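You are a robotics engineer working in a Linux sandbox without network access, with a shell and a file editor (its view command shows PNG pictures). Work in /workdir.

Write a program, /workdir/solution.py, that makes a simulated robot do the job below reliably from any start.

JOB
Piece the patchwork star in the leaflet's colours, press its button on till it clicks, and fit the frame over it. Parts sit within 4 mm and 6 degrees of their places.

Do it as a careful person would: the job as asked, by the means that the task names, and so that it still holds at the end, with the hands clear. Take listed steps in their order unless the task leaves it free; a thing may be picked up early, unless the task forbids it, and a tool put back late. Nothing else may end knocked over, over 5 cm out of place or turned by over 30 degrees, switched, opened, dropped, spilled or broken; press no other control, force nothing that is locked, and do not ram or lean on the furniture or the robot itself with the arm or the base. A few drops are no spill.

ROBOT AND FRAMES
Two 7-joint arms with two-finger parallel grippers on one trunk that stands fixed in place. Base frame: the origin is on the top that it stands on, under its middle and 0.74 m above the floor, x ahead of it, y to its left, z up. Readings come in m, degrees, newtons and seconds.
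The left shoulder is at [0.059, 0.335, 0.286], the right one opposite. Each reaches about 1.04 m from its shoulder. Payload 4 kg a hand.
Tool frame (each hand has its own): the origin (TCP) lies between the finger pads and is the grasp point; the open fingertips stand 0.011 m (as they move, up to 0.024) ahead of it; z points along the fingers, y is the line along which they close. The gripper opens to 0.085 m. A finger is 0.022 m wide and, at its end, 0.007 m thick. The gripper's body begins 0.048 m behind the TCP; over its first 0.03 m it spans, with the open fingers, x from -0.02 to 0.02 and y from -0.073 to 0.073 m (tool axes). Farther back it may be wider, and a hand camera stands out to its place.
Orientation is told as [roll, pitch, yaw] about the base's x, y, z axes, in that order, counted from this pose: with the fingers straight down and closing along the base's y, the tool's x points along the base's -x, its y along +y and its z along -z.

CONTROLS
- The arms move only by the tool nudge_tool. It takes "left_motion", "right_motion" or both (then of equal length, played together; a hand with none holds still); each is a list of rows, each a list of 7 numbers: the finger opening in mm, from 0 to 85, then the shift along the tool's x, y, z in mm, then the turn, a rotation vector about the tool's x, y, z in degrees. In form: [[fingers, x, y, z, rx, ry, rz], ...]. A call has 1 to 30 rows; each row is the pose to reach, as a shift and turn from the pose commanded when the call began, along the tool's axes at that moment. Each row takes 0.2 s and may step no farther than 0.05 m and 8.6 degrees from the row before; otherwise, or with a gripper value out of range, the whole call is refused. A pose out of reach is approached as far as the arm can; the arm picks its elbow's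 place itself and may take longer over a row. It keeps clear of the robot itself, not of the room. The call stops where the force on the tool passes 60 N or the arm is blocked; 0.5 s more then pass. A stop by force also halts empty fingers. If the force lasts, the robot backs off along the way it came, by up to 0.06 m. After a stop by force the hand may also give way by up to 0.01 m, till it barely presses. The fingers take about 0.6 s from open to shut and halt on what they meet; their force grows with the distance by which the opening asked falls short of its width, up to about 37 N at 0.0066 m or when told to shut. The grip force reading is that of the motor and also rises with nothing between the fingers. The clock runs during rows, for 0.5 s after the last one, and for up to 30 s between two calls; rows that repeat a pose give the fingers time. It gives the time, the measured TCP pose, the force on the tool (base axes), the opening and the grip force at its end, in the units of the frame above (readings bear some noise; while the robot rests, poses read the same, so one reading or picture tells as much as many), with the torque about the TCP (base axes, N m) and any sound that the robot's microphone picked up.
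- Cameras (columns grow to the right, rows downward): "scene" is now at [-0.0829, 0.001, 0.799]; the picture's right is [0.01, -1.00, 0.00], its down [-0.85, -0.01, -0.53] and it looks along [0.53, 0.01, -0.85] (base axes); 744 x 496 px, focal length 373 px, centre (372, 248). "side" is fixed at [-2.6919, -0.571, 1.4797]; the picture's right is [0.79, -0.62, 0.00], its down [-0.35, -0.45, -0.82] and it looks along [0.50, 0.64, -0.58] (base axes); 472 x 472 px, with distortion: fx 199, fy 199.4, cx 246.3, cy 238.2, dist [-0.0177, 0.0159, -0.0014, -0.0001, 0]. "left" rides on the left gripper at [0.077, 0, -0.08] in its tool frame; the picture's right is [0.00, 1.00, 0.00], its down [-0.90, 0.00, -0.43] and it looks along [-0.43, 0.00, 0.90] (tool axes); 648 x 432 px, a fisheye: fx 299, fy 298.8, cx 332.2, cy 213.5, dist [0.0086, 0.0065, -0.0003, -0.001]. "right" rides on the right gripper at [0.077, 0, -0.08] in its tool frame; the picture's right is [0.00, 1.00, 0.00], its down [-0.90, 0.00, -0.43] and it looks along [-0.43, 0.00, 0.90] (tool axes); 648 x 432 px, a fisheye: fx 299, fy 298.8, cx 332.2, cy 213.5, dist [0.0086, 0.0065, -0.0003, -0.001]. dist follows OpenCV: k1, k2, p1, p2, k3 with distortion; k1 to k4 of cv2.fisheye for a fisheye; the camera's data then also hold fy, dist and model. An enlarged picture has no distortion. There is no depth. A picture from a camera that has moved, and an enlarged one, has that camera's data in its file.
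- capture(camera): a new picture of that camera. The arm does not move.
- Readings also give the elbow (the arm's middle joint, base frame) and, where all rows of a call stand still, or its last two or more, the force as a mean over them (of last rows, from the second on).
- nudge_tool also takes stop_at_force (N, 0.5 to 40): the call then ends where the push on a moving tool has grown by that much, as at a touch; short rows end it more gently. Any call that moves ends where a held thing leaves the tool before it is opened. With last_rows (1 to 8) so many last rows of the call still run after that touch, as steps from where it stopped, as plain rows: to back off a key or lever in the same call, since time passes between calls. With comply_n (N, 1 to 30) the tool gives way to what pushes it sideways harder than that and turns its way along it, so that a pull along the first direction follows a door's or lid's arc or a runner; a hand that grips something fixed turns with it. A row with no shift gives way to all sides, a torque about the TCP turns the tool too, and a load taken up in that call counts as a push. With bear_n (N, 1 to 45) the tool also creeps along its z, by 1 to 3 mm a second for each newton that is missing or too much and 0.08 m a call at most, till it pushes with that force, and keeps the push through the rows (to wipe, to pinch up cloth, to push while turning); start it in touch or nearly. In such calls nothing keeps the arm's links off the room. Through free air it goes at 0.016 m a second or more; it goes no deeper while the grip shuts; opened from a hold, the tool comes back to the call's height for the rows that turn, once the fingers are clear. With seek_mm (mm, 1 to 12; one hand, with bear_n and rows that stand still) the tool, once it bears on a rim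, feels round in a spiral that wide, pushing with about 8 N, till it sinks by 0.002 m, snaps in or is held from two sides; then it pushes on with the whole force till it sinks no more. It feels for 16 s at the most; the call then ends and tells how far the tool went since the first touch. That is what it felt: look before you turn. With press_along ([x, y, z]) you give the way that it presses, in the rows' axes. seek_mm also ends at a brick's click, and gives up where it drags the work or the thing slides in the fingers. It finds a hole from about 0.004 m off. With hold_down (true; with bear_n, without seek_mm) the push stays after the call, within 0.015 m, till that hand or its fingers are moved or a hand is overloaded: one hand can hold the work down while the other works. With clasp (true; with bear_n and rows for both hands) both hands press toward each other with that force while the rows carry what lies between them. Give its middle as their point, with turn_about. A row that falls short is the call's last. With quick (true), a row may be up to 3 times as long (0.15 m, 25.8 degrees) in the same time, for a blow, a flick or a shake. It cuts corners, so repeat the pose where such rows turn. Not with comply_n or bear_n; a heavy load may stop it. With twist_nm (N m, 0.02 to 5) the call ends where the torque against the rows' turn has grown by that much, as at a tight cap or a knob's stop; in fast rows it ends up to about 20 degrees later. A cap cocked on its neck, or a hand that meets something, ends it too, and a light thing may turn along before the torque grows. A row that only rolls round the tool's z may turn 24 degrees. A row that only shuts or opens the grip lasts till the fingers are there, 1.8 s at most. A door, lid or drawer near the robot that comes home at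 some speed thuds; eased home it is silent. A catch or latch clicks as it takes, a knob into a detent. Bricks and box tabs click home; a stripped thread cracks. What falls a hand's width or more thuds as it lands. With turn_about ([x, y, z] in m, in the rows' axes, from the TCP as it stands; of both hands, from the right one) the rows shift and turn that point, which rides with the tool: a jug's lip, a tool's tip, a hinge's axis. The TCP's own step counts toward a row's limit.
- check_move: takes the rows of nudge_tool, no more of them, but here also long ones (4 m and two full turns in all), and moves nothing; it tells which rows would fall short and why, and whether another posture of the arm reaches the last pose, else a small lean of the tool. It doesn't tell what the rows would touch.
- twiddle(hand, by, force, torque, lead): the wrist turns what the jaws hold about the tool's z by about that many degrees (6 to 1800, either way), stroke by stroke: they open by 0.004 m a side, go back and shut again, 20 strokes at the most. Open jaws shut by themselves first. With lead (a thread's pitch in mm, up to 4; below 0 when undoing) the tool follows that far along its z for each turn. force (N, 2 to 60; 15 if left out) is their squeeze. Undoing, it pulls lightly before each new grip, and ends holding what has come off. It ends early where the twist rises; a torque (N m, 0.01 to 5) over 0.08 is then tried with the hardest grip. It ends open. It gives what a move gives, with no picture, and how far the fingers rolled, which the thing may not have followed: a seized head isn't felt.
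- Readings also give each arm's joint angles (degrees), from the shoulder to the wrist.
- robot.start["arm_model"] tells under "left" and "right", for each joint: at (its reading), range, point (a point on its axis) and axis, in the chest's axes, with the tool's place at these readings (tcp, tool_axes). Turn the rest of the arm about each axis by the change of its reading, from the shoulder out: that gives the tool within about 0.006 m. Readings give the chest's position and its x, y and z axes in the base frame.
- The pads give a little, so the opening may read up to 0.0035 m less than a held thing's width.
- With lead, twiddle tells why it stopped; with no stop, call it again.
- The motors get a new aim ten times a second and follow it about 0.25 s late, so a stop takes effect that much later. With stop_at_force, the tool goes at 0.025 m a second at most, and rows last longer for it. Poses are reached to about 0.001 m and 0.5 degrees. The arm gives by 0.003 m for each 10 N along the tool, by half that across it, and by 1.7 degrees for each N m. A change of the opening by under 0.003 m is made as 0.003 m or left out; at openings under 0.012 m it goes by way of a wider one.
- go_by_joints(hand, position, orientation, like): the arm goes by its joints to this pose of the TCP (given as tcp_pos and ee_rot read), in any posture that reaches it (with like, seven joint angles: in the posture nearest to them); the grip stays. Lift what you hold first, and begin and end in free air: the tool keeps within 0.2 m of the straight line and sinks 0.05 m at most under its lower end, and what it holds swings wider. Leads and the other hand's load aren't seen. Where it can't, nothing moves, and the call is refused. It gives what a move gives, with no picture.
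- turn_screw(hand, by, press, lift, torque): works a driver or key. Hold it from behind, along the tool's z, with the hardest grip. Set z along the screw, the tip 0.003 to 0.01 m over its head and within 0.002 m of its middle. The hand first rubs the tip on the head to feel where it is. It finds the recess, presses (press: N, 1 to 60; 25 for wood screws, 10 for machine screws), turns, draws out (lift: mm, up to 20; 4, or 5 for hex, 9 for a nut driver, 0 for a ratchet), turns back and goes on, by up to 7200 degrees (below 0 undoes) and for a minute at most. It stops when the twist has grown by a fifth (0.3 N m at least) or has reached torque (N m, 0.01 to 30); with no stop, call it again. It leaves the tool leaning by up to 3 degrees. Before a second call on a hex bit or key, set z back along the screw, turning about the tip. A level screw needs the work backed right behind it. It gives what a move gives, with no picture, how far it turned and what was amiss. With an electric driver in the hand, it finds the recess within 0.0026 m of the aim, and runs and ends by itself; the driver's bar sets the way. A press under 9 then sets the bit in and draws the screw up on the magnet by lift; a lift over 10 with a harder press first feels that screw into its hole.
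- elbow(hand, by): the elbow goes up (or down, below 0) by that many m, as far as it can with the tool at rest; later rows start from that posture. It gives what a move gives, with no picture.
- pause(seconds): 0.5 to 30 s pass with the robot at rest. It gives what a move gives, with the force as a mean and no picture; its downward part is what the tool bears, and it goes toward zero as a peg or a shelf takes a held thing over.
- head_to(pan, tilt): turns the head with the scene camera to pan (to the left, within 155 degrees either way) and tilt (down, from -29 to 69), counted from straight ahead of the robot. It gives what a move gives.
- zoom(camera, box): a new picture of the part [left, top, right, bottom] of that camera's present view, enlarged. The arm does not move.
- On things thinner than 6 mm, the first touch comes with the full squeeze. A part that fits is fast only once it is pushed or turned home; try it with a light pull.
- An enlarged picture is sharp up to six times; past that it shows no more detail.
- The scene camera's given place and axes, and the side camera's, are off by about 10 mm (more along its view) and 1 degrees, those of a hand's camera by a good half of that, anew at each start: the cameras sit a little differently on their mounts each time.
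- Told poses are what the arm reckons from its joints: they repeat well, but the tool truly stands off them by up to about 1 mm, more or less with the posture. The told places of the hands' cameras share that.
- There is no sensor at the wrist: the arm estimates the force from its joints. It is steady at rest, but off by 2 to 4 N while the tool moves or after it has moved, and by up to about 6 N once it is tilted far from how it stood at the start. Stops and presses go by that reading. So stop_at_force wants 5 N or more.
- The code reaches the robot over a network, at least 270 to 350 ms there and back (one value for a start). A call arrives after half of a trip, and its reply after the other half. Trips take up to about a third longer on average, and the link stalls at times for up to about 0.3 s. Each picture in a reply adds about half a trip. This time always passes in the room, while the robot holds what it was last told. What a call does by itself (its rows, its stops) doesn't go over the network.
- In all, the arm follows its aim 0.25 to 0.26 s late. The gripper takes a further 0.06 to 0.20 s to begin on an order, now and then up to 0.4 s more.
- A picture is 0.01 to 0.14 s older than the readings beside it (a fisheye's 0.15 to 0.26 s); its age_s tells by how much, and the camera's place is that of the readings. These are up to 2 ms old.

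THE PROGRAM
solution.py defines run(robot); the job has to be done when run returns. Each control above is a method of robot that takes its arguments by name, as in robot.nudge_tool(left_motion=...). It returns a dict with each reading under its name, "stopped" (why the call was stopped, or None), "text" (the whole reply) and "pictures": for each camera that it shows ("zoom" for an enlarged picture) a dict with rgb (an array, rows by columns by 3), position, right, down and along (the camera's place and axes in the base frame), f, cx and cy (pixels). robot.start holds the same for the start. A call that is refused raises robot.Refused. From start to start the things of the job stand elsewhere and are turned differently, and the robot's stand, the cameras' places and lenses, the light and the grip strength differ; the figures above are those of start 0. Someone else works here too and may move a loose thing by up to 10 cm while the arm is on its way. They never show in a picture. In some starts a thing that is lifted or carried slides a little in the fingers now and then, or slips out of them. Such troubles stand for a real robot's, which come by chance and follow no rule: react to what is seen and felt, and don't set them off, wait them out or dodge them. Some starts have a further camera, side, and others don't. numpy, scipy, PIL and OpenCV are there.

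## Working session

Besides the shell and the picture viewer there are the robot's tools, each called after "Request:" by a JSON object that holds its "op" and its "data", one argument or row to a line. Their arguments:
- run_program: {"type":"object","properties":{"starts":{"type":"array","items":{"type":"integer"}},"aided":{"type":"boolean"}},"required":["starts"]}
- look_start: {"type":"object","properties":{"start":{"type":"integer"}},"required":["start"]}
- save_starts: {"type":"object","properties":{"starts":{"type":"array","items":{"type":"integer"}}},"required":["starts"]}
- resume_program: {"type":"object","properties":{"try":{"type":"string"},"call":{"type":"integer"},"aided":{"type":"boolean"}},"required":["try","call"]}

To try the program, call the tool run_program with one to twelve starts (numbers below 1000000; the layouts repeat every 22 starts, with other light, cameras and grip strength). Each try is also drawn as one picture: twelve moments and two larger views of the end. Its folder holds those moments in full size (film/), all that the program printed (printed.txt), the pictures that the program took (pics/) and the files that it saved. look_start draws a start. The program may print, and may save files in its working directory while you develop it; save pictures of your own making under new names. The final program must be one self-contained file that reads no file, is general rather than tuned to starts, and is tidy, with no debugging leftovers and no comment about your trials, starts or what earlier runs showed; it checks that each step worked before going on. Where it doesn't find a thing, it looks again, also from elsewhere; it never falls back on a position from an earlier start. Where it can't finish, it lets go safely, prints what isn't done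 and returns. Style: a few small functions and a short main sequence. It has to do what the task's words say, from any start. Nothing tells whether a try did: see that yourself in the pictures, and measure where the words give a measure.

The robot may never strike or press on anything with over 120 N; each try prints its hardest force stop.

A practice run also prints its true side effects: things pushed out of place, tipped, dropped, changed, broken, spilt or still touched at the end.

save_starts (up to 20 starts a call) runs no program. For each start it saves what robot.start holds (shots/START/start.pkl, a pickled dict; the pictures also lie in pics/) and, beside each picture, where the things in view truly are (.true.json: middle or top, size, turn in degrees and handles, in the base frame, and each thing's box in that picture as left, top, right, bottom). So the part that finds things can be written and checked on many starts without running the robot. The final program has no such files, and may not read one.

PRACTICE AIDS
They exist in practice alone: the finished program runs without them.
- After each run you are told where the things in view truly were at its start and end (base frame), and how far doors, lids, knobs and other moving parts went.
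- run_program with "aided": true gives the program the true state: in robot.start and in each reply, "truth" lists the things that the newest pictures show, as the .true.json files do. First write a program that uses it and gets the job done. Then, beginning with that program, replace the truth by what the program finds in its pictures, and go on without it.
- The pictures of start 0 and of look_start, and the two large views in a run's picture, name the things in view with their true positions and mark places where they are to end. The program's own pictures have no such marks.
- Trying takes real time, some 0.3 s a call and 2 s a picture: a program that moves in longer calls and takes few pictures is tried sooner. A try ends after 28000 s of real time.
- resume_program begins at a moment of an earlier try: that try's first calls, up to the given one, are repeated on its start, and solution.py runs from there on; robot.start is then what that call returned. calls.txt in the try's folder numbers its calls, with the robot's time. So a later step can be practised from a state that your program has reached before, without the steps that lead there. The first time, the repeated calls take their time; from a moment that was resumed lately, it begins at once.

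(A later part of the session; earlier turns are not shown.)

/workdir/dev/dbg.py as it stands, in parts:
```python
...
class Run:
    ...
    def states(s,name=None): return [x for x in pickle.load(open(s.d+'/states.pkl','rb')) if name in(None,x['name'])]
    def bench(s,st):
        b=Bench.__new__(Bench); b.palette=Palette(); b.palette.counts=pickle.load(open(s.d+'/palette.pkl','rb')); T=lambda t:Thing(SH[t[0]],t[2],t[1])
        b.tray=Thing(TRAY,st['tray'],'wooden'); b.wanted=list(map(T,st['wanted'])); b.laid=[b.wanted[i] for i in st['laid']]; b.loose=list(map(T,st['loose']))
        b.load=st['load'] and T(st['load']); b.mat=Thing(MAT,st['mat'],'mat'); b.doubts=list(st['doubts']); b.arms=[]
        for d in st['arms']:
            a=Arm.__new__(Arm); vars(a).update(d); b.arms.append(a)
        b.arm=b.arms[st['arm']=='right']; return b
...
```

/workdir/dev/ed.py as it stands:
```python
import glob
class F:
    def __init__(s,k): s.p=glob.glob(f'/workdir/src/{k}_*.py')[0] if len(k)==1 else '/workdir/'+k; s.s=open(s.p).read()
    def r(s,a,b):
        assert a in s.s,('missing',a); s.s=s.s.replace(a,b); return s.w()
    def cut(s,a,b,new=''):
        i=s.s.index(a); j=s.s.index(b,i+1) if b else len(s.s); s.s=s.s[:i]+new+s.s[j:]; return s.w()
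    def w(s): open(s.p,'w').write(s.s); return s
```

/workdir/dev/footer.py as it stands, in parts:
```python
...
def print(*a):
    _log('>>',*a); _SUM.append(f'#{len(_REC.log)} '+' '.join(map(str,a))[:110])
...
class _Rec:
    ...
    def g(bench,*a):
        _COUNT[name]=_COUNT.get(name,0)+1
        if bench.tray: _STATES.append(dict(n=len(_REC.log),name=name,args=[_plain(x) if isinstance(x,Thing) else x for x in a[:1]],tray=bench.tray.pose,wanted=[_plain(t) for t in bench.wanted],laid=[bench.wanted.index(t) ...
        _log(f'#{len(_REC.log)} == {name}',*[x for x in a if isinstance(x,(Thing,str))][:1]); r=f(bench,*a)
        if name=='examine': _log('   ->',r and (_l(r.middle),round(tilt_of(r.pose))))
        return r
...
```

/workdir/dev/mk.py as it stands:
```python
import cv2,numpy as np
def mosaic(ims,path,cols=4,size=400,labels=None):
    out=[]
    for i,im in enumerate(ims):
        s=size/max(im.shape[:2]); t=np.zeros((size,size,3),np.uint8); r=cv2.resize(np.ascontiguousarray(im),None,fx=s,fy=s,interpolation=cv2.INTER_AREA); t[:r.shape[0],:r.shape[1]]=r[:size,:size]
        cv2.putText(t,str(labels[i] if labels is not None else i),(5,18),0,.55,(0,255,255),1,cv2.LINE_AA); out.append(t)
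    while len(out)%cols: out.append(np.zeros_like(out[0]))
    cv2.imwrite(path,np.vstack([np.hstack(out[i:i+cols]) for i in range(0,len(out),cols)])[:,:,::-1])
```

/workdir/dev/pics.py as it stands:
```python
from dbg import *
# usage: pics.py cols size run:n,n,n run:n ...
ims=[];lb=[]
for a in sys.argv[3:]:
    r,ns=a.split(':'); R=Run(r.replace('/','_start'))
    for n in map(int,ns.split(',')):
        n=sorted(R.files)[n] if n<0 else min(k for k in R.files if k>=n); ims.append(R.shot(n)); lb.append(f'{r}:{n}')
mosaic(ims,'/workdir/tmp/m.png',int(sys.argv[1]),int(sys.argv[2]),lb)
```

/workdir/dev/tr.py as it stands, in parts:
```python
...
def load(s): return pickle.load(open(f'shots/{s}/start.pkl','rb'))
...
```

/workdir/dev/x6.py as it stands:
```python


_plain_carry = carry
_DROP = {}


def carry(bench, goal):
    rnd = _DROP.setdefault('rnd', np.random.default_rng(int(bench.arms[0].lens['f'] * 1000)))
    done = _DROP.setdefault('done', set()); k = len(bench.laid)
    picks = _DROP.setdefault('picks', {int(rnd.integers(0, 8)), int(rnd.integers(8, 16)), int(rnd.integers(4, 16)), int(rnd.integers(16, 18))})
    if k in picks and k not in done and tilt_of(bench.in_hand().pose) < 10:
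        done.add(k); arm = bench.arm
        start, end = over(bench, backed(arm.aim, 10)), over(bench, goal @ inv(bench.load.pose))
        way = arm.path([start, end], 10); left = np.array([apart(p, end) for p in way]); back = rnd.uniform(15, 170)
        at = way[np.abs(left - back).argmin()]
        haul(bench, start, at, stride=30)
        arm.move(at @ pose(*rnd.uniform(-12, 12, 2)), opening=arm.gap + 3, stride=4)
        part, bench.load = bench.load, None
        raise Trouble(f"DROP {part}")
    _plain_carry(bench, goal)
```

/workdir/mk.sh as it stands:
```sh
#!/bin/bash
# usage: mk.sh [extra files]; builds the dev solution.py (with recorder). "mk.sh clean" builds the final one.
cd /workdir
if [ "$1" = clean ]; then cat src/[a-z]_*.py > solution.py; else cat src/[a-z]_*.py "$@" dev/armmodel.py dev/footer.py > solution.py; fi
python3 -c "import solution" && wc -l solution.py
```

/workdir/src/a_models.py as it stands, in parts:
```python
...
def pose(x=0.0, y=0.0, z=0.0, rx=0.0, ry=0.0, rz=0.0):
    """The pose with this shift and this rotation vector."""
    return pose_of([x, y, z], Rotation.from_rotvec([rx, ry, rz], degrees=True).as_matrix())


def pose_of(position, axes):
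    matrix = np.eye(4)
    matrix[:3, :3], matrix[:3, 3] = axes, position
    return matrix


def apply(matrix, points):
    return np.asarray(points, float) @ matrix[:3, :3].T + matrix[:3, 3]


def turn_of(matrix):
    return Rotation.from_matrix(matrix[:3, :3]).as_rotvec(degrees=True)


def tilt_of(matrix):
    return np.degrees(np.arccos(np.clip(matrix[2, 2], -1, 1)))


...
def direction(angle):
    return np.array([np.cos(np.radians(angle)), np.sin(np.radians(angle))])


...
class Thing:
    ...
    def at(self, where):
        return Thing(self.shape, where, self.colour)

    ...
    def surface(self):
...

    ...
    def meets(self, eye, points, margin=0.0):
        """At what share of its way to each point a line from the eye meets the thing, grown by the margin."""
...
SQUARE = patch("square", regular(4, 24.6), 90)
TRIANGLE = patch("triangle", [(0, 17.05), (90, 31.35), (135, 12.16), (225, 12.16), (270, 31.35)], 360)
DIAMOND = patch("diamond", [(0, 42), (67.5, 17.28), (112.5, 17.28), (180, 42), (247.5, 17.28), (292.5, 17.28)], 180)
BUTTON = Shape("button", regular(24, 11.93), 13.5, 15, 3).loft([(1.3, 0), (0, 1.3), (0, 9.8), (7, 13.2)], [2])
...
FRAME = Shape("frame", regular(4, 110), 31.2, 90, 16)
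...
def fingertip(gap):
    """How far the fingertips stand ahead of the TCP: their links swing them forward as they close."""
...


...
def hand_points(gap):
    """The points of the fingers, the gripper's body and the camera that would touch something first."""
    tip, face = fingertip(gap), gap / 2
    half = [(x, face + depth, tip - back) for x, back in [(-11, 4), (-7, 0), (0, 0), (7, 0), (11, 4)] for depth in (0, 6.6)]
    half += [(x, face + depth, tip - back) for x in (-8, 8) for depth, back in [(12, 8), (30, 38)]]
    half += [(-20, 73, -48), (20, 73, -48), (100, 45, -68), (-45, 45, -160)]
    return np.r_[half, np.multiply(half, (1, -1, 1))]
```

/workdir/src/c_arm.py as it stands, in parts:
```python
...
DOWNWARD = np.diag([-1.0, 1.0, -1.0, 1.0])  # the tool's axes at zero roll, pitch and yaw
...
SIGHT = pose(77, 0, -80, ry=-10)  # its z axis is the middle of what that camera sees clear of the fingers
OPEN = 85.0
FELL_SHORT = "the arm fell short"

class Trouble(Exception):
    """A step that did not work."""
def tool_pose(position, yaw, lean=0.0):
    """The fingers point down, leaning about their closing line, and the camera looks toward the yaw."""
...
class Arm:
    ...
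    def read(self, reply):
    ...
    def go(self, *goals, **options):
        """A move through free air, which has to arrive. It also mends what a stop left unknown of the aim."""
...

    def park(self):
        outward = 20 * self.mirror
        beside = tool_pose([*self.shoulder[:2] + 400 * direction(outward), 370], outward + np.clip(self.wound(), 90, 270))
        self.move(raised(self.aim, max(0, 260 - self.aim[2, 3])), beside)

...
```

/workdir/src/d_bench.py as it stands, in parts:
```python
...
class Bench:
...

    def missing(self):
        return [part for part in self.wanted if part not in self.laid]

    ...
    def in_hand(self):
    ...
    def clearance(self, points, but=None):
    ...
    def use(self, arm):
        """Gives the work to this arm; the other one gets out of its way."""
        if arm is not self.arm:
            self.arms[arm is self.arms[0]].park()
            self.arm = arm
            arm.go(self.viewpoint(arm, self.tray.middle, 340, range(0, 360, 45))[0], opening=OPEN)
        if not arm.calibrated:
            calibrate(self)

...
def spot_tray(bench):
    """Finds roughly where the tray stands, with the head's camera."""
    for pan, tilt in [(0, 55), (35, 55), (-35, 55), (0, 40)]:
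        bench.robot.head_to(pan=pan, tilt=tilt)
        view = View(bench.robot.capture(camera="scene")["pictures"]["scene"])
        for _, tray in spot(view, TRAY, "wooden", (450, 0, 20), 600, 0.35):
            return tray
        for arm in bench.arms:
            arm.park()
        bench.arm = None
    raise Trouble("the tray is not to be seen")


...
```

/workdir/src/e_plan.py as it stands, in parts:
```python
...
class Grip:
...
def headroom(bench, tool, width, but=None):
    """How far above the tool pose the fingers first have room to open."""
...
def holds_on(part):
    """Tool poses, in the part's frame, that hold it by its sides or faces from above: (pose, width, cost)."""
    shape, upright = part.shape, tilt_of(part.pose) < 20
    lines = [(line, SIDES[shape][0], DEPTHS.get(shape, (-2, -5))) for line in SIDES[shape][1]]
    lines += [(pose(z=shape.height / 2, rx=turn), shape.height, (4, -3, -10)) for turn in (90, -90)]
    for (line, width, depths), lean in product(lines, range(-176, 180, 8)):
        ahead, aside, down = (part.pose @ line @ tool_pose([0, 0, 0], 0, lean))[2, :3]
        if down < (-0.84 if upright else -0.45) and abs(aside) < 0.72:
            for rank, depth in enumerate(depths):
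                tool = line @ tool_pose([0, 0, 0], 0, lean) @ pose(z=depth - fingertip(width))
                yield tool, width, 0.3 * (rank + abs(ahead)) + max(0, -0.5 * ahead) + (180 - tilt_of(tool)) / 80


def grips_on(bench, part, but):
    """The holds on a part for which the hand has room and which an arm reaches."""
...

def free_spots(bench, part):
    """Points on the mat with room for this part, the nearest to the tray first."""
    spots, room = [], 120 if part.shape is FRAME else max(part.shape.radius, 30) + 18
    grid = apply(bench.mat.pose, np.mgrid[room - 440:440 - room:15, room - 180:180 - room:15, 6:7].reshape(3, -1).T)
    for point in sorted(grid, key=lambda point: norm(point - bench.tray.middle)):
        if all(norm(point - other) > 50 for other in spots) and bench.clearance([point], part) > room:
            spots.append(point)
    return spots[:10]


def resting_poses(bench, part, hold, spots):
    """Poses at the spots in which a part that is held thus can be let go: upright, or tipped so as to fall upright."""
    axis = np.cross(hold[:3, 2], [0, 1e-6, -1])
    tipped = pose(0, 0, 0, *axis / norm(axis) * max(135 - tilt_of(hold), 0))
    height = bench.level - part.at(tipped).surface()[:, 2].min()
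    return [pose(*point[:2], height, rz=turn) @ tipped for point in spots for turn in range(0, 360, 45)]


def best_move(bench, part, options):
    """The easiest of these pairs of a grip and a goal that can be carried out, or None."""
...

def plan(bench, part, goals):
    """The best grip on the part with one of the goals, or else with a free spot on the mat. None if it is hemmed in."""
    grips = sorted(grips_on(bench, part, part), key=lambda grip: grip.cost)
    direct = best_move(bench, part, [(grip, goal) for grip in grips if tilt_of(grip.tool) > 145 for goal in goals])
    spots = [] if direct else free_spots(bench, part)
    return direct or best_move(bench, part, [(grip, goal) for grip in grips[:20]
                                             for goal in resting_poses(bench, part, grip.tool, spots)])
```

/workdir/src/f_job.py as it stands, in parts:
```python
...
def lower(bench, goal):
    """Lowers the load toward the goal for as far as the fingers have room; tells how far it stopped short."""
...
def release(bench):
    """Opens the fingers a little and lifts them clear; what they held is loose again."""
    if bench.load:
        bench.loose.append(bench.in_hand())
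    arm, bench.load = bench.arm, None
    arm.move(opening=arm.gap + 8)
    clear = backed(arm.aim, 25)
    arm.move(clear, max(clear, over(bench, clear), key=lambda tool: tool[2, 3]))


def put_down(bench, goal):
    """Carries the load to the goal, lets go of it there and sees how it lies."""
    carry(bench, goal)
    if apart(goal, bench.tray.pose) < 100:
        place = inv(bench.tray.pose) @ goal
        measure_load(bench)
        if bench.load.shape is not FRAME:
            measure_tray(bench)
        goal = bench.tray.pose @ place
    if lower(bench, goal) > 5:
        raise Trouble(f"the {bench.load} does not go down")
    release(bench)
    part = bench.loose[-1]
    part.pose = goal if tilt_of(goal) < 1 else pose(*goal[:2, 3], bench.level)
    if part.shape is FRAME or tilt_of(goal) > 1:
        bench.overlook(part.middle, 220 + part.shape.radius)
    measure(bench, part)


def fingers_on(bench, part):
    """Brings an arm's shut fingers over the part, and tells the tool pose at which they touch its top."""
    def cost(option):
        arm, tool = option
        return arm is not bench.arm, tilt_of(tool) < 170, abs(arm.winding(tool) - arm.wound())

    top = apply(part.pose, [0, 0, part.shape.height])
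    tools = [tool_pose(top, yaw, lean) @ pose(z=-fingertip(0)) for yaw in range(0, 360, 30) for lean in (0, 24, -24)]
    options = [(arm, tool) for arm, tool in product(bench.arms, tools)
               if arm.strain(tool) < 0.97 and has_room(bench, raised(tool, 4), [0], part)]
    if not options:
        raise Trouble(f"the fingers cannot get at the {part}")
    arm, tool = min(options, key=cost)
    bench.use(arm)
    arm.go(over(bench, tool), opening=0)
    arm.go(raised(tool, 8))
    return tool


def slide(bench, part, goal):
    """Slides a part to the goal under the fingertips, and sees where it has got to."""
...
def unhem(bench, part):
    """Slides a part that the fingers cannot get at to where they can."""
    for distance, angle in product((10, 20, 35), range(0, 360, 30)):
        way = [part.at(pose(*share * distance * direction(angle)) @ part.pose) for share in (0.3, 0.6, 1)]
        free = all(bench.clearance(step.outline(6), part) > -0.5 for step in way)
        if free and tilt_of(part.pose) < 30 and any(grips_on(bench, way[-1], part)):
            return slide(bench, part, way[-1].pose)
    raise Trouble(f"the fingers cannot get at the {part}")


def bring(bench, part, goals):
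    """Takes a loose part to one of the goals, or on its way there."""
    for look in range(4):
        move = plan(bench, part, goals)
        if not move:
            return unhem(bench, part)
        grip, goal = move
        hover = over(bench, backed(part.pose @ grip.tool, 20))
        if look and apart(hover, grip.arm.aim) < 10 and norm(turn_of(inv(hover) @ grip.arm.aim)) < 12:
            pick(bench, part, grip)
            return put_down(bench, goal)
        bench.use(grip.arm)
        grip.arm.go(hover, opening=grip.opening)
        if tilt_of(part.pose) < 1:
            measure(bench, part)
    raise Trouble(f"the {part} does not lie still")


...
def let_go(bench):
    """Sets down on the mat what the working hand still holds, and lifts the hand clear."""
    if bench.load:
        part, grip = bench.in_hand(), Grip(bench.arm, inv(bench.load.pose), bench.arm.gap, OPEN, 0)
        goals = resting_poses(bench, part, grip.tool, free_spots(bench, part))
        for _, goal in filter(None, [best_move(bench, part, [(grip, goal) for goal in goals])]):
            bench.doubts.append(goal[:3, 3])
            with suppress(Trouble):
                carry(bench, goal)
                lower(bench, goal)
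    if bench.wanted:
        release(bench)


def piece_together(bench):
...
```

Request:
{"op": "run_program", "data": {
  "starts": [1,2,3,5]
}}

```text
start 1: the program ran to its end; ended at 662 s after 297 calls; force stops 0; side effects: none; picture: runs/019_start1/film.png
truly, at the start (base frame, m): cream square patch middle [0.127, -0.12, 0.019], turned 45.0 degrees; cream square patch middle [0.184, -0.064, 0.019], turned 45.0 degrees; cream square patch middle [0.24, -0.007, 0.019], turned 45.0 degrees; cream square patch middle [0.297, 0.049, 0.019], turned 45.0 degrees; pink triangle patch middle [0.715, 0.104, 0.019], turned 45.0 degrees; pink triangle patch middle [0.763, 0.152, 0.019], turned 45.0 degrees; pink triangle patch middle [0.811, 0.2, 0.019], turned 45.0 degrees; pink triangle patch middle [0.859, 0.248, 0.019], turned 45.0 degrees; red diamond patch middle [0.35, -0.227, 0.019], turned 135.0 degrees; blue diamond patch middle [0.209, -0.187, 0.019], turned 135.0 degrees; orange diamond patch middle [0.361, -0.035, 0.019], turned 135.0 degrees; green diamond patch middle [0.401, -0.176, 0.019], turned 135.0 degrees; red diamond patch middle [0.31, -0.086, 0.019], turned 135.0 degrees; blue diamond patch middle [0.452, -0.125, 0.019], turned 135.0 degrees; orange diamond patch middle [0.299, -0.278, 0.019], turned 135.0 degrees; green diamond patch middle [0.26, -0.136, 0.019], turned 135.0 degrees
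truly, at the end (base frame, m): cream square patch middle [0.562, 0.088, 0.031], turned 135.0 degrees; cream square patch middle [0.479, 0.003, 0.031], turned 45.0 degrees; cream square patch middle [0.391, 0.089, 0.031], turned 45.0 degrees; cream square patch middle [0.478, 0.173, 0.031], turned 45.0 degrees; pink triangle patch middle [0.625, 0.164, 0.019], turned -121.0 degrees; pink triangle patch middle [0.763, 0.152, 0.019], turned 45.0 degrees; pink triangle patch middle [0.811, 0.2, 0.019], turned 45.0 degrees; pink triangle patch middle [0.859, 0.248, 0.019], turned 45.0 degrees; red diamond patch middle [0.35, -0.227, 0.019], turned 135.0 degrees; blue diamond patch middle [0.209, -0.187, 0.019], turned 135.0 degrees; orange diamond patch middle [0.361, -0.035, 0.019], turned 135.0 degrees; green diamond patch middle [0.401, -0.176, 0.019], turned 135.0 degrees; red diamond patch middle [0.31, -0.086, 0.019], turned 135.0 degrees; blue diamond patch middle [0.452, -0.125, 0.019], turned 135.0 degrees; orange diamond patch middle [0.299, -0.278, 0.019], turned 135.0 degrees; green diamond patch middle [0.26, -0.136, 0.019], turned 135.0 degrees
#86 DROP pink triangle
#109 the fingers cannot get at the pink triangle
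#132 the fingers cannot get at the pink triangle
#155 the fingers cannot get at the pink triangle
#178 the fingers cannot get at the pink triangle
#201 the fingers cannot get at the pink triangle
#224 the fingers cannot get at the pink triangle
#247 the fingers cannot get at the pink triangle
#270 the fingers cannot get at the pink triangle
#293 the fingers cannot get at the pink triangle
#297 Not done: pink triangle, pink triangle, pink triangle, pink triangle, red diamond, blue diamond, orange diamon {'slide': 1, 'let_go': 10, 'hunt': 9, 'examine': 9, 'unhem': 9} | real 1015 cpu 264

start 2: the program ran to its end; ended at 723 s after 306 calls; force stops 0; side effects: none; picture: runs/019_start2/film.png
truly, at the start (base frame, m): cream square patch middle [0.425, -0.345, 0.019], turned 90.0 degrees; cream square patch middle [0.425, -0.265, 0.019], turned 90.0 degrees; cream square patch middle [0.425, -0.185, 0.019], turned 90.0 degrees; cream square patch middle [0.425, -0.105, 0.019], turned 90.0 degrees; pink triangle patch middle [0.682, 0.229, 0.019], turned 90.0 degrees; pink triangle patch middle [0.682, 0.297, 0.019], turned 90.0 degrees; pink triangle patch middle [0.682, 0.365, 0.019], turned 90.0 degrees; pink triangle patch middle [0.682, 0.433, 0.019], turned 90.0 degrees; red diamond patch middle [0.658, -0.263, 0.019], turned 180.0 degrees; blue diamond patch middle [0.53, -0.335, 0.019], turned 180.0 degrees; orange diamond patch middle [0.53, -0.119, 0.019], turned 180.0 degrees; green diamond patch middle [0.658, -0.191, 0.019], turned 180.0 degrees; red diamond patch middle [0.53, -0.191, 0.019], turned 180.0 degrees; blue diamond patch middle [0.658, -0.119, 0.019], turned 180.0 degrees; orange diamond patch middle [0.658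, -0.335, 0.019], turned 180.0 degrees; green diamond patch middle [0.53, -0.263, 0.019], turned 180.0 degrees
truly, at the end (base frame, m): cream square patch middle [0.585, 0.11, 0.031], turned 92.0 degrees; cream square patch middle [0.586, -0.01, 0.031], turned 90.0 degrees; cream square patch middle [0.464, -0.01, 0.031], turned 90.0 degrees; cream square patch middle [0.465, 0.109, 0.031], turned 90.0 degrees; pink triangle patch middle [0.578, 0.202, 0.019], turned -99.0 degrees; pink triangle patch middle [0.682, 0.297, 0.019], turned 90.0 degrees; pink triangle patch middle [0.682, 0.365, 0.019], turned 90.0 degrees; pink triangle patch middle [0.682, 0.433, 0.019], turned 90.0 degrees; red diamond patch middle [0.658, -0.263, 0.019], turned 180.0 degrees; blue diamond patch middle [0.53, -0.335, 0.019], turned 180.0 degrees; orange diamond patch middle [0.53, -0.119, 0.019], turned 180.0 degrees; green diamond patch middle [0.658, -0.191, 0.019], turned 180.0 degrees; red diamond patch middle [0.53, -0.191, 0.019], turned 180.0 degrees; blue diamond patch middle [0.658, -0.119, 0.019], turned 180.0 degrees; orange diamond patch middle [0.658, -0.335, 0.019], turned 180.0 degrees; green diamond patch middle [0.53, -0.263, 0.019], turned 180.0 degrees
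#95 DROP pink triangle
#118 the fingers cannot get at the pink triangle
#141 the fingers cannot get at the pink triangle
#164 the fingers cannot get at the pink triangle
#187 the fingers cannot get at the pink triangle
#210 the fingers cannot get at the pink triangle
#233 the fingers cannot get at the pink triangle
#256 the fingers cannot get at the pink triangle
#279 the fingers cannot get at the pink triangle
#302 the fingers cannot get at the pink triangle
#306 Not done: pink triangle, pink triangle, pink triangle, pink triangle, red diamond, blue diamond, orange diamon {'slide': 2, 'let_go': 10, 'hunt': 9, 'examine': 9, 'unhem': 9} | real 1060 cpu 270

start 3: the program ran to its end; ended at 682 s after 297 calls; force stops 0; side effects: none; picture: runs/019_start3/film.png
truly, at the start (base frame, m): cream square patch middle [0.127, -0.12, 0.019], turned 45.0 degrees; cream square patch middle [0.184, -0.064, 0.019], turned 45.0 degrees; cream square patch middle [0.24, -0.007, 0.019], turned 45.0 degrees; cream square patch middle [0.297, 0.049, 0.019], turned 45.0 degrees; pink triangle patch middle [0.715, 0.104, 0.019], turned 45.0 degrees; pink triangle patch middle [0.763, 0.152, 0.019], turned 45.0 degrees; pink triangle patch middle [0.811, 0.2, 0.019], turned 45.0 degrees; pink triangle patch middle [0.859, 0.248, 0.019], turned 45.0 degrees; red diamond patch middle [0.35, -0.227, 0.019], turned 135.0 degrees; blue diamond patch middle [0.209, -0.187, 0.019], turned 135.0 degrees; orange diamond patch middle [0.361, -0.035, 0.019], turned 135.0 degrees; green diamond patch middle [0.401, -0.176, 0.019], turned 135.0 degrees; red diamond patch middle [0.31, -0.086, 0.019], turned 135.0 degrees; blue diamond patch middle [0.452, -0.125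, 0.019], turned 135.0 degrees; orange diamond patch middle [0.299, -0.278, 0.019], turned 135.0 degrees; green diamond patch middle [0.26, -0.136, 0.019], turned 135.0 degrees
truly, at the end (base frame, m): cream square patch middle [0.562, 0.088, 0.031], turned 135.0 degrees; cream square patch middle [0.477, 0.003, 0.031], turned 44.0 degrees; cream square patch middle [0.392, 0.09, 0.031], turned 45.0 degrees; cream square patch middle [0.476, 0.173, 0.031], turned 44.0 degrees; pink triangle patch middle [0.639, 0.153, 0.019], turned -161.0 degrees; pink triangle patch middle [0.763, 0.152, 0.019], turned 45.0 degrees; pink triangle patch middle [0.811, 0.2, 0.019], turned 45.0 degrees; pink triangle patch middle [0.859, 0.248, 0.019], turned 45.0 degrees; red diamond patch middle [0.35, -0.227, 0.019], turned 135.0 degrees; blue diamond patch middle [0.209, -0.187, 0.019], turned 135.0 degrees; orange diamond patch middle [0.361, -0.035, 0.019], turned 135.0 degrees; green diamond patch middle [0.401, -0.176, 0.019], turned 135.0 degrees; red diamond patch middle [0.31, -0.086, 0.019], turned 135.0 degrees; blue diamond patch middle [0.452, -0.125, 0.019], turned 135.0 degrees; orange diamond patch middle [0.299, -0.278, 0.019], turned 135.0 degrees; green diamond patch middle [0.26, -0.136, 0.019], turned 135.0 degrees
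#86 DROP pink triangle
#109 the fingers cannot get at the pink triangle
#132 the fingers cannot get at the pink triangle
#155 the fingers cannot get at the pink triangle
#178 the fingers cannot get at the pink triangle
#201 the fingers cannot get at the pink triangle
#224 the fingers cannot get at the pink triangle
#247 the fingers cannot get at the pink triangle
#270 the fingers cannot get at the pink triangle
#293 the fingers cannot get at the pink triangle
#297 Not done: pink triangle, pink triangle, pink triangle, pink triangle, red diamond, blue diamond, orange diamon {'slide': 1, 'let_go': 10, 'hunt': 9, 'examine': 9, 'unhem': 9} | real 1023 cpu 268

start 5: the program ran to its end; ended at 671 s after 297 calls; force stops 0; side effects: none; picture: runs/019_start5/film.png
truly, at the start (base frame, m): cream square patch middle [0.127, -0.12, 0.019], turned 45.0 degrees; cream square patch middle [0.184, -0.064, 0.019], turned 45.0 degrees; cream square patch middle [0.24, -0.007, 0.019], turned 45.0 degrees; cream square patch middle [0.297, 0.049, 0.019], turned 45.0 degrees; pink triangle patch middle [0.715, 0.104, 0.019], turned 45.0 degrees; pink triangle patch middle [0.763, 0.152, 0.019], turned 45.0 degrees; pink triangle patch middle [0.811, 0.2, 0.019], turned 45.0 degrees; pink triangle patch middle [0.859, 0.248, 0.019], turned 45.0 degrees; red diamond patch middle [0.35, -0.227, 0.019], turned 135.0 degrees; blue diamond patch middle [0.209, -0.187, 0.019], turned 135.0 degrees; orange diamond patch middle [0.361, -0.035, 0.019], turned 135.0 degrees; green diamond patch middle [0.401, -0.176, 0.019], turned 135.0 degrees; red diamond patch middle [0.31, -0.086, 0.019], turned 135.0 degrees; blue diamond patch middle [0.452, -0.125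, 0.019], turned 135.0 degrees; orange diamond patch middle [0.299, -0.278, 0.019], turned 135.0 degrees; green diamond patch middle [0.26, -0.136, 0.019], turned 135.0 degrees
truly, at the end (base frame, m): cream square patch middle [0.563, 0.089, 0.031], turned 135.0 degrees; cream square patch middle [0.478, 0.003, 0.031], turned 45.0 degrees; cream square patch middle [0.392, 0.09, 0.031], turned 45.0 degrees; cream square patch middle [0.477, 0.174, 0.031], turned 45.0 degrees; pink triangle patch middle [0.618, 0.153, 0.019], turned -141.0 degrees; pink triangle patch middle [0.763, 0.152, 0.019], turned 45.0 degrees; pink triangle patch middle [0.811, 0.2, 0.019], turned 45.0 degrees; pink triangle patch middle [0.859, 0.248, 0.019], turned 45.0 degrees; red diamond patch middle [0.35, -0.227, 0.019], turned 135.0 degrees; blue diamond patch middle [0.209, -0.187, 0.019], turned 135.0 degrees; orange diamond patch middle [0.361, -0.035, 0.019], turned 135.0 degrees; green diamond patch middle [0.401, -0.176, 0.019], turned 135.0 degrees; red diamond patch middle [0.31, -0.086, 0.019], turned 135.0 degrees; blue diamond patch middle [0.452, -0.125, 0.019], turned 135.0 degrees; orange diamond patch middle [0.299, -0.278, 0.019], turned 135.0 degrees; green diamond patch middle [0.26, -0.136, 0.019], turned 135.0 degrees
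#86 DROP pink triangle
#109 the fingers cannot get at the pink triangle
#132 the fingers cannot get at the pink triangle
#155 the fingers cannot get at the pink triangle
#178 the fingers cannot get at the pink triangle
#201 the fingers cannot get at the pink triangle
#224 the fingers cannot get at the pink triangle
#247 the fingers cannot get at the pink triangle
#270 the fingers cannot get at the pink triangle
#293 the fingers cannot get at the pink triangle
#297 Not done: pink triangle, pink triangle, pink triangle, pink triangle, red diamond, blue diamond, orange diamon {'slide': 1, 'let_go': 10, 'hunt': 9, 'examine': 9, 'unhem': 9} | real 1042 cpu 271
```

```bash
cd /workdir && sed -i "s/int(bench.arms\[0\].lens\['f'\] \* 1000)/int(abs(bench.arm.mount[:3, 3].sum()) * 1e5)/" dev/x6.py; for s in 1 2 3 5; do ./show 019/$s 86 118 | grep -E 'examine .* s=|->|hunt' | cut -c1-130; done; ./py pics.py 4 380 019/1:107 019/2:116 019/3:107 019/5:107
```

```text
#96 == hunt pink
#107 fit examine pink triangle s=0.64 [624.4 163.6 30.4] yaw -121.0 tilt 179.3 d [1.7 -0.4 -3.3 -3.8 -4.8 -1.0]
   -> ('[624.5 163.6 20.4]', 179)
#105 == hunt pink
#116 fit examine pink triangle s=0.69 [577.9 201.8 29.6] yaw -98.8 tilt 178.7 d [2.5 -0.3 -3.3 -2.5 -10.6 -0.9]
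   -> ('[577.9 201.6 19.6]', 179)
#96 == hunt pink
#107 fit examine pink triangle s=0.55 [636.7 153.8 28.2] yaw -160.7 tilt 177.3 d [2.5 -0.2 -1.8 -5.7 -10.3 -1.0]
   -> ('[638.0 153.2 19.7]', 178)
#96 == hunt pink
#107 fit examine pink triangle s=0.56 [617.1 154.0 28.3] yaw -141.3 tilt 178.6 d [1.6 0.1 -1.7 0.3 -1.1 -0.8]
   -> ('[616.8 153.9 18.3]', 179)
```

View /workdir/tmp/m.png

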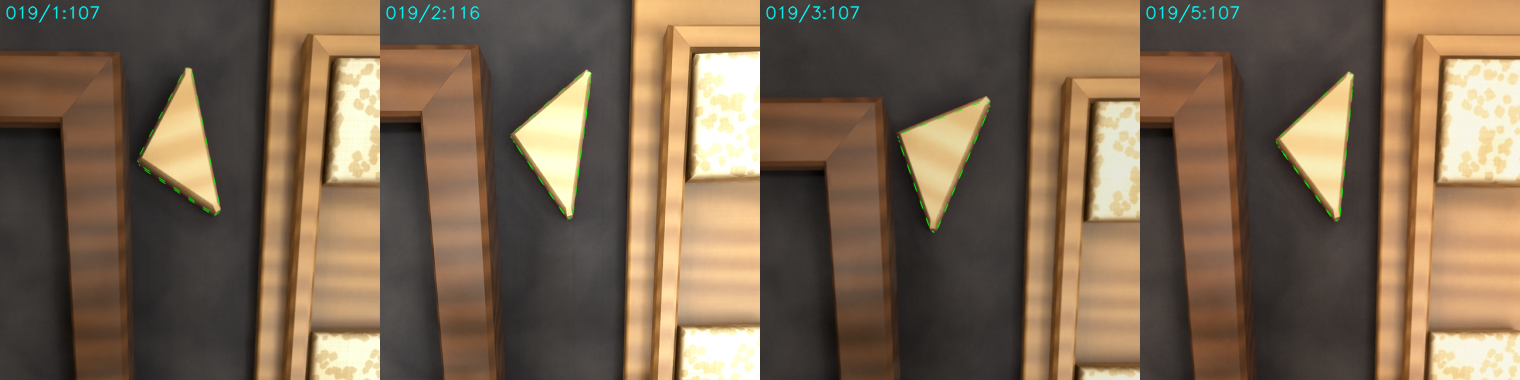

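```bash
cd /workdir/dev && python3 - <<'EOF'
from ed import F
f=F('f')
f.r("    top = apply(part.pose, [0, 0, part.shape.height])\n","    top = part.middle + [0, 0, 100 - 100 * part.meets(part.middle + [0, 0, 100], [part.middle])[0]]\n")
f.cut("    for distance, angle in product((10, 20, 35)","    raise Trouble",'''    for distance, angle in product((10, 20, 35, 60, 90), range(0, 360, 15)):
        way = [part.at(pose(*reach * direction(angle)) @ part.pose) for reach in range(5, distance + 1, 5)]
        free = all(bench.clearance(step.surface()[::4] + [0, 0, 3], part) > -1 for step in way)
        if free and part.shape is not FRAME and any(grips_on(bench, way[-1], part)):
            return slide(bench, part, way[-1].pose)
''')
EOF
cat > t11.py <<'EOF'
from dbg import *
import dbg
for nm in ('019_start1','019_start2','019_start5'):
    r=Run(nm); st=r.states('unhem')[0]; b=r.bench(st); part=b.loose[-1]
    dbg.slide=lambda b,p,g:print('slide',g[:3,3]-p.pose[:3,3]); t0=time.time(); print(len(list(grips_on(b,part,part)))); unhem(b,part); print(time.time()-t0)
    if nm[-1]=='5': break
    for sh,c in ((TRIANGLE,'pink'),(DIAMOND,'red'),(SQUARE,'cream'),(BUTTON,'brass')):
        part.shape,part.colour=sh,c
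        for sp in free_spots(b,part)[:3]:
            out=[]; t0=time.time()
            for yaw in range(0,180,30):
                part.pose=pose(*sp[:2],b.level+sh.height,rz=yaw)@pose(rx=180); m=plan(b,part,[])
                out.append(m and f"{m[0].arm.side[0]}{tilt_of(m[1]):.0f}")
            print(nm,sh.name,sp[:2].round(),*out,'%.1fs'%((time.time()-t0)/6))
EOF
cd ..; ./py t11.py
```

```text
0
slide [-10.   0.   0.]
0.5927050113677979
019_start1 triangle [671. 287.] None None None None None None 0.3s
019_start1 triangle [660. 340.] None None None None None None 0.3s
019_start1 diamond [671. 296.] r91 None None r91 None None 0.3s
019_start1 square [671. 285.] None None None None None None 0.4s
019_start1 square [660. 338.] None None None None None None 0.4s
019_start1 button [300.  34.] l99 l115 l115 l99 l115 l115 0.7s
019_start1 button [713.  88.] l99 l99 l107 l99 l99 l107 0.6s
019_start1 button [257.  -8.] l99 l115 l115 l99 l115 l115 0.7s
0
slide [-8.66 -5.    0.  ]
1.2706830501556396
019_start2 triangle [522. 323.] l99 l91 l131 l131 l131 l107 0.3s
019_start2 triangle [477. 353.] l91 l91 l131 l131 l131 l115 0.3s
019_start2 diamond [516. 330.] l131 l83 l91 l83 l91 l83 0.3s
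019_start2 square [523. 322.] l99 l107 l107 l99 l107 l107 0.4s
019_start2 square [478. 352.] l91 l115 l115 l91 l115 l115 0.4s
019_start2 button [ 438. -117.] l107 l107 l107 l107 l107 l107 0.7s
019_start2 button [693. 212.] l107 l107 l99 l107 l107 l99 0.6s
019_start2 button [ 438. -177.] l107 l107 l107 l107 l107 l107 0.7s
28
slide [-5.    8.66  0.  ]
0.7741000652313232
```

```bash
cd /workdir; cat > dev/t12.py <<'EOF'
from dbg import *
from armmodel import _ARM_MODEL as M
from scipy.optimize import least_squares
def fk(side,q):
    m=M[side]; T=np.eye(4)
    for a,p,ax,qq in zip(m['at'],m['point'],m['axis'],q):
        p=1000*np.array(p); T=T@pose(*p)@pose(0,0,0,*np.array(ax)*(qq-a))@pose(*-p)
    return pose(z=285.8)@T@pose_of(1000*np.array(m['tcp']),np.array(m['tool_axes']).T)
for side,mir in (('left',1),('right',-1)):
  for tw in (0,45):
    G=pose(509,0,376,rx=-90*mir)@tool_pose([0,0,30],180+tw)
    def res(x):
        d=inv(G)@fk(side,np.insert(x,2,0)); return np.r_[d[:3,3],5*turn_of(d)]
    s=min((least_squares(res,[15*0,15,100,q5,80,0]) for q5 in (-60,60)),key=lambda s:s.cost+abs(s.x[5])*1e-3); print(side,G[:3,2],G[:3,3],np.insert(s.x,2,0),round(s.cost,3))
EOF
./py t12.py
```

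```text
left [ 0. -1. -0.] [509.  30. 376.] [ -1.35  36.99   0.   104.54 -88.95  90.84  51.54] 0.0
left [ 0. -1. -0.] [509.  30. 376.] [ -1.35  36.99   0.   104.54 -88.95  90.84   6.54] 0.0
right [ 0.  1. -0.] [509. -30. 376.] [ -1.34  36.99   0.   104.54 -88.95  90.84  51.53] 0.0
right [ 0.  1. -0.] [509. -30. 376.] [ -1.34  36.99   0.   104.54 -88.95  90.84  96.53] 0.0
```

```bash
cd /workdir/dev && python3 - <<'EOF'
from ed import F
F('a').r("[(-20, 73, -48), (20, 73, -48),","[(-20, 64 + gap / 9, -48), (20, 64 + gap / 9, -48),")
F('c').r('OPEN = 85.0\n','FACING = [0, 37, 0, 105, -89, 91, 52]  # joint angles at which a hand points across at the other one\nOPEN = 85.0\n').r('''    def park(self):''','''    def swing(self, tool, posture):
        """Goes by the joints to a tool pose, in about this posture."""
        angles = Rotation.from_matrix((tool @ DOWNWARD)[:3, :3]).as_euler("xyz", degrees=True)
        stopped = self.read(self.robot.go_by_joints(hand=self.side, position=(tool[:3, 3] / 1000).tolist(),
                                                    orientation=angles.tolist(), like=list(posture)))
        self.aim = self.pose
        if stopped:
            raise Trouble(stopped)

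    def park(self):''')
F('d').r('''    def missing(self):''','''    def other(self, arm):
        return self.arms[arm is self.arms[0]]

    def missing(self):''').r("self.arms[arm is self.arms[0]].park()","self.other(arm).park()")
e=F('e')
e.r("0.3 * (rank + abs(ahead)) + max(0, -0.5 * ahead) + (180 - tilt_of(tool)) / 80","0.3 * (rank + abs(ahead)) + max(0, -0.5 * ahead) + 0.7 * norm(tool[:2, 2])")
e.r("""                yield tool, width, 0.3""","""                if not 50 < tilt_of(tool) < 80:
                    yield tool, width, 0.3""")
e.cut("def free_spots","def resting_poses",'''def free_spots(bench, part):
    """Points on the mat with room for this part: the roomiest, and of those the nearest to the tray."""
    def crowding(point):
        room = min(bench.clearance([point], part), 25 + np.min([436, 176] - abs(apply(inv(bench.mat.pose), point)[:2])))
        return norm(point - bench.tray.middle) / 30 - min(room, 150 if part.shape is FRAME else 70)

    spots = []
    for point in sorted(apply(bench.mat.pose, np.mgrid[-390:391:15, -135:136:15, 6:7].reshape(3, -1).T), key=crowding):
        if all(norm(point - other) > 40 for other in spots):
            spots.append(point)
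    return spots[:12]


''')
e.cut('def plan(','',
'''def plan(bench, part, goals):
    """The best grip on the part with one of the goals, or else with a free spot on the mat. None if it is hemmed in.

    A grip from its underside comes without a goal, as the part has to be turned over first.
    """
    grips = sorted(grips_on(bench, part, part), key=lambda grip: grip.cost)
    move = best_move(bench, part, [(grip, goal) for grip in grips if tilt_of(grip.tool) > 145 for goal in goals])
    move = move or move_aside(bench, part, [grip for grip in grips if tilt_of(grip.tool) > 80][:20])
    return move or next(((grip, None) for grip in grips if tilt_of(grip.tool) < 50), None)
''')
e.r('def plan(','''def move_aside(bench, part, grips):
    """The easiest way to put the part on a free spot with one of these grips, or None."""
    spots = free_spots(bench, part)
    return best_move(bench, part, [(grip, goal) for grip in grips for goal in resting_poses(bench, part, grip.tool, spots)])


def plan(''')
f=F('f')
f.r("            return put_down(bench, goal)\n","            return put_down(bench, turn_over(bench) if goal is None else goal)\n")
f.r('def put_down(','''def spare_place(bench):
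    """A free pose on the mat for the load."""
    grip = Grip(bench.arm, inv(bench.load.pose), bench.arm.gap, OPEN, 0)
    move = move_aside(bench, bench.in_hand(), [grip])
    if not move:
        raise Trouble(f"there is no room for the {bench.load}")
    return move[1]


def turn_over(bench):
    """Passes an upside-down load tip to tip to the other hand, and tells where that one can put it."""
    giver, taker, part, width = bench.arm, bench.other(bench.arm), bench.load, bench.arm.gap
    meeting = pose(*(giver.shoulder + taker.shoulder) / 2 + [450, 0, 90])
    twist, spacing = (45, -5) if part.shape is BUTTON else (-45, 4)  # on the thin button the fingers mesh crosswise
    postures = {}
    for arm, turn, back in ((giver, 45, 0), (taker, twist, spacing + 40)):
        arm.park()
        postures[arm] = arm.aim, arm.joints
        arm.swing(meeting @ pose(rx=-90 * arm.mirror) @ tool_pose([0, 0, fingertip(width) + back], 180 + turn), FACING)
    taker.go(opening=width + 16)
    taker.move(taker.aim @ pose(z=40), stride=4, stop_at_force=10)
    taker.move(opening=width - 8)
    if abs(taker.gap - width) < 2.5:
        bench.arm, bench.load = taker, part.at(inv(taker.pose) @ bench.in_hand().pose)
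    empty = bench.other(bench.arm)
    empty.move(opening=width + 16)
    empty.move(empty.aim @ pose(z=-60))
    for arm in (empty, bench.arm):
        arm.swing(*postures[arm])
    return spare_place(bench)


def put_down(''')
f.cut("    if bench.load:\n        part, grip = bench.in_hand()","    if bench.wanted:",'''    with suppress(Trouble):
        if bench.load:
            goal = spare_place(bench)
            bench.doubts.append(goal[:3, 3])
            carry(bench, goal)
            lower(bench, goal)
''')
EOF
cat > t11.py <<'EOF'
from dbg import *
import dbg
for nm in ('019_start1','019_start2'):
    r=Run(nm); st=r.states('unhem')[0]; b=r.bench(st); part=b.loose[-1]
    for sh,c,a,h in ((TRIANGLE,'pink',0,17.05),(TRIANGLE,'pink',135,12.2),(DIAMOND,'red',67.5,17.3),(SQUARE,'cream',0,24.6),(BUTTON,'brass',0,12)):
        part.shape,part.colour=sh,c
        for sp in apply(b.tray.pose,[(35,0,0),(148,0,-12)]):
            out=[]; t0=time.time()
            for yaw in range(0,180,45):
                part.pose=pose(*sp+[0,0,h],rz=yaw)@pose(ry=90)@pose(z=-sh.height/2,rz=-a); m=plan(b,part,[])
                out.append(m and f"{m[0].arm.side[0]}{tilt_of(m[1]):.0f}w{m[0].width:.0f}@{apply(inv(b.tray.pose),m[1][:3,3])[:2].round()}+{headroom(b,m[1]@m[0].tool,m[0].width,part)}".replace('. ',' ').replace('  ',' '))
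            print(sh.name[:4],*out,'%.1fs'%((time.time()-t0)/4))
EOF
cd ..; ./py t11.py; ./mk.sh dev/x6.py
```

```text
tria l45w20@[-192 100.]+1.5 l45w20@[-192 100.]+1.5 l45w20@[-192 100.]+1.5 l45w20@[-192 100.]+2.0 0.7s
tria l45w20@[-192 100.]+1.5 l45w20@[-192 100.]+1.5 l45w20@[-192 100.]+1.5 l45w20@[-192 100.]+1.5 0.7s
tria l45w20@[-192 100.]+5.0 l45w20@[-192 100.]+5.0 l45w20@[-192 100.]+5.0 l45w20@[-192 100.]+5.0 0.7s
tria l45w20@[-192 100.]+5.0 l45w20@[-192 100.]+5.0 l45w20@[-192 100.]+5.0 l45w20@[-192 100.]+5.0 0.7s
diam l45w20@[-192 100.]+0.5 l45w20@[-192 100.]+0.5 l45w20@[-192 100.]+0.5 l45w20@[-192 100.]+0.5 0.7s
diam l45w20@[-192 100.]+0.5 l45w20@[-192 100.]+0.5 l45w20@[-192 100.]+0.5 l45w20@[-192 100.]+0.5 0.7s
squa l45w20@[-192 100.]+0.5 l45w20@[-192 100.]+0.5 l45w20@[-192 100.]+0.5 l43w49@[-192 100.]+3.0 0.8s
squa l45w20@[-192 100.]+0.5 l45w20@[-192 100.]+0.5 l45w20@[-192 100.]+0.5 l45w20@[-192 100.]+0.5 0.8s
butt l45w14@[-192 100.]+7.5 l45w14@[-192 100.]+7.5 l45w14@[-192 100.]+7.5 l43w24@[-192 100.]+0.5 0.9s
butt l45w14@[-192 100.]+7.5 l45w14@[-192 100.]+7.5 l45w14@[-192 100.]+7.5 l43w24@[-192 100.]+0.5 0.8s
tria l45w20@[270 55.]+0.5 l45w20@[315 40.]+0.5 l45w20@[315 40.]+0.5 l45w20@[270 55.]+0.5 0.8s
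tria l45w20@[270 55.]+0.5 l45w20@[315 40.]+0.5 l45w20@[315 40.]+0.5 l45w20@[270 55.]+0.5 0.7s
tria l45w20@[270 55.]+3.0 l45w20@[315 40.]+3.5 l45w20@[315 40.]+3.5 l45w20@[270 55.]+3.5 0.8s
tria l45w20@[270 55.]+3.0 l45w20@[315 40.]+3.5 l45w20@[315 40.]+3.5 l45w20@[270 55.]+3.5 0.8s
diam l45w20@[255 -20.]+0.5 l45w20@[255 -20.]+0.5 l45w20@[270 55.]+0.5 l45w20@[270 55.]+0.5 0.8s
diam l45w20@[-180  99.]+1.5 l45w20@[255 -20.]+0.5 l45w20@[255 -20.]+0.5 l45w20@[270 55.]+0.5 0.8s
squa l45w20@[270 55.]+7.5 l45w20@[270 55.]+7.5 l45w20@[270 55.]+7.5 l45w20@[270 55.]+7.5 0.8s
squa l45w20@[255 -20.]+7.5 l45w20@[270 55.]+7.5 l45w20@[270 55.]+7.5 l45w20@[270 55.]+7.5 0.8s
butt l45w14@[255 -20.]+4.0 l45w14@[285 10.]+4.0 l45w14@[285 10.]+4.0 l43w24@[270 55.]+0.5 0.9s
butt l45w14@[255 -20.]+4.0 l45w14@[285 10.]+4.0 l45w14@[285 10.]+4.0 l43w24@[270 55.]+0.5 0.8s
1433 solution.py
```

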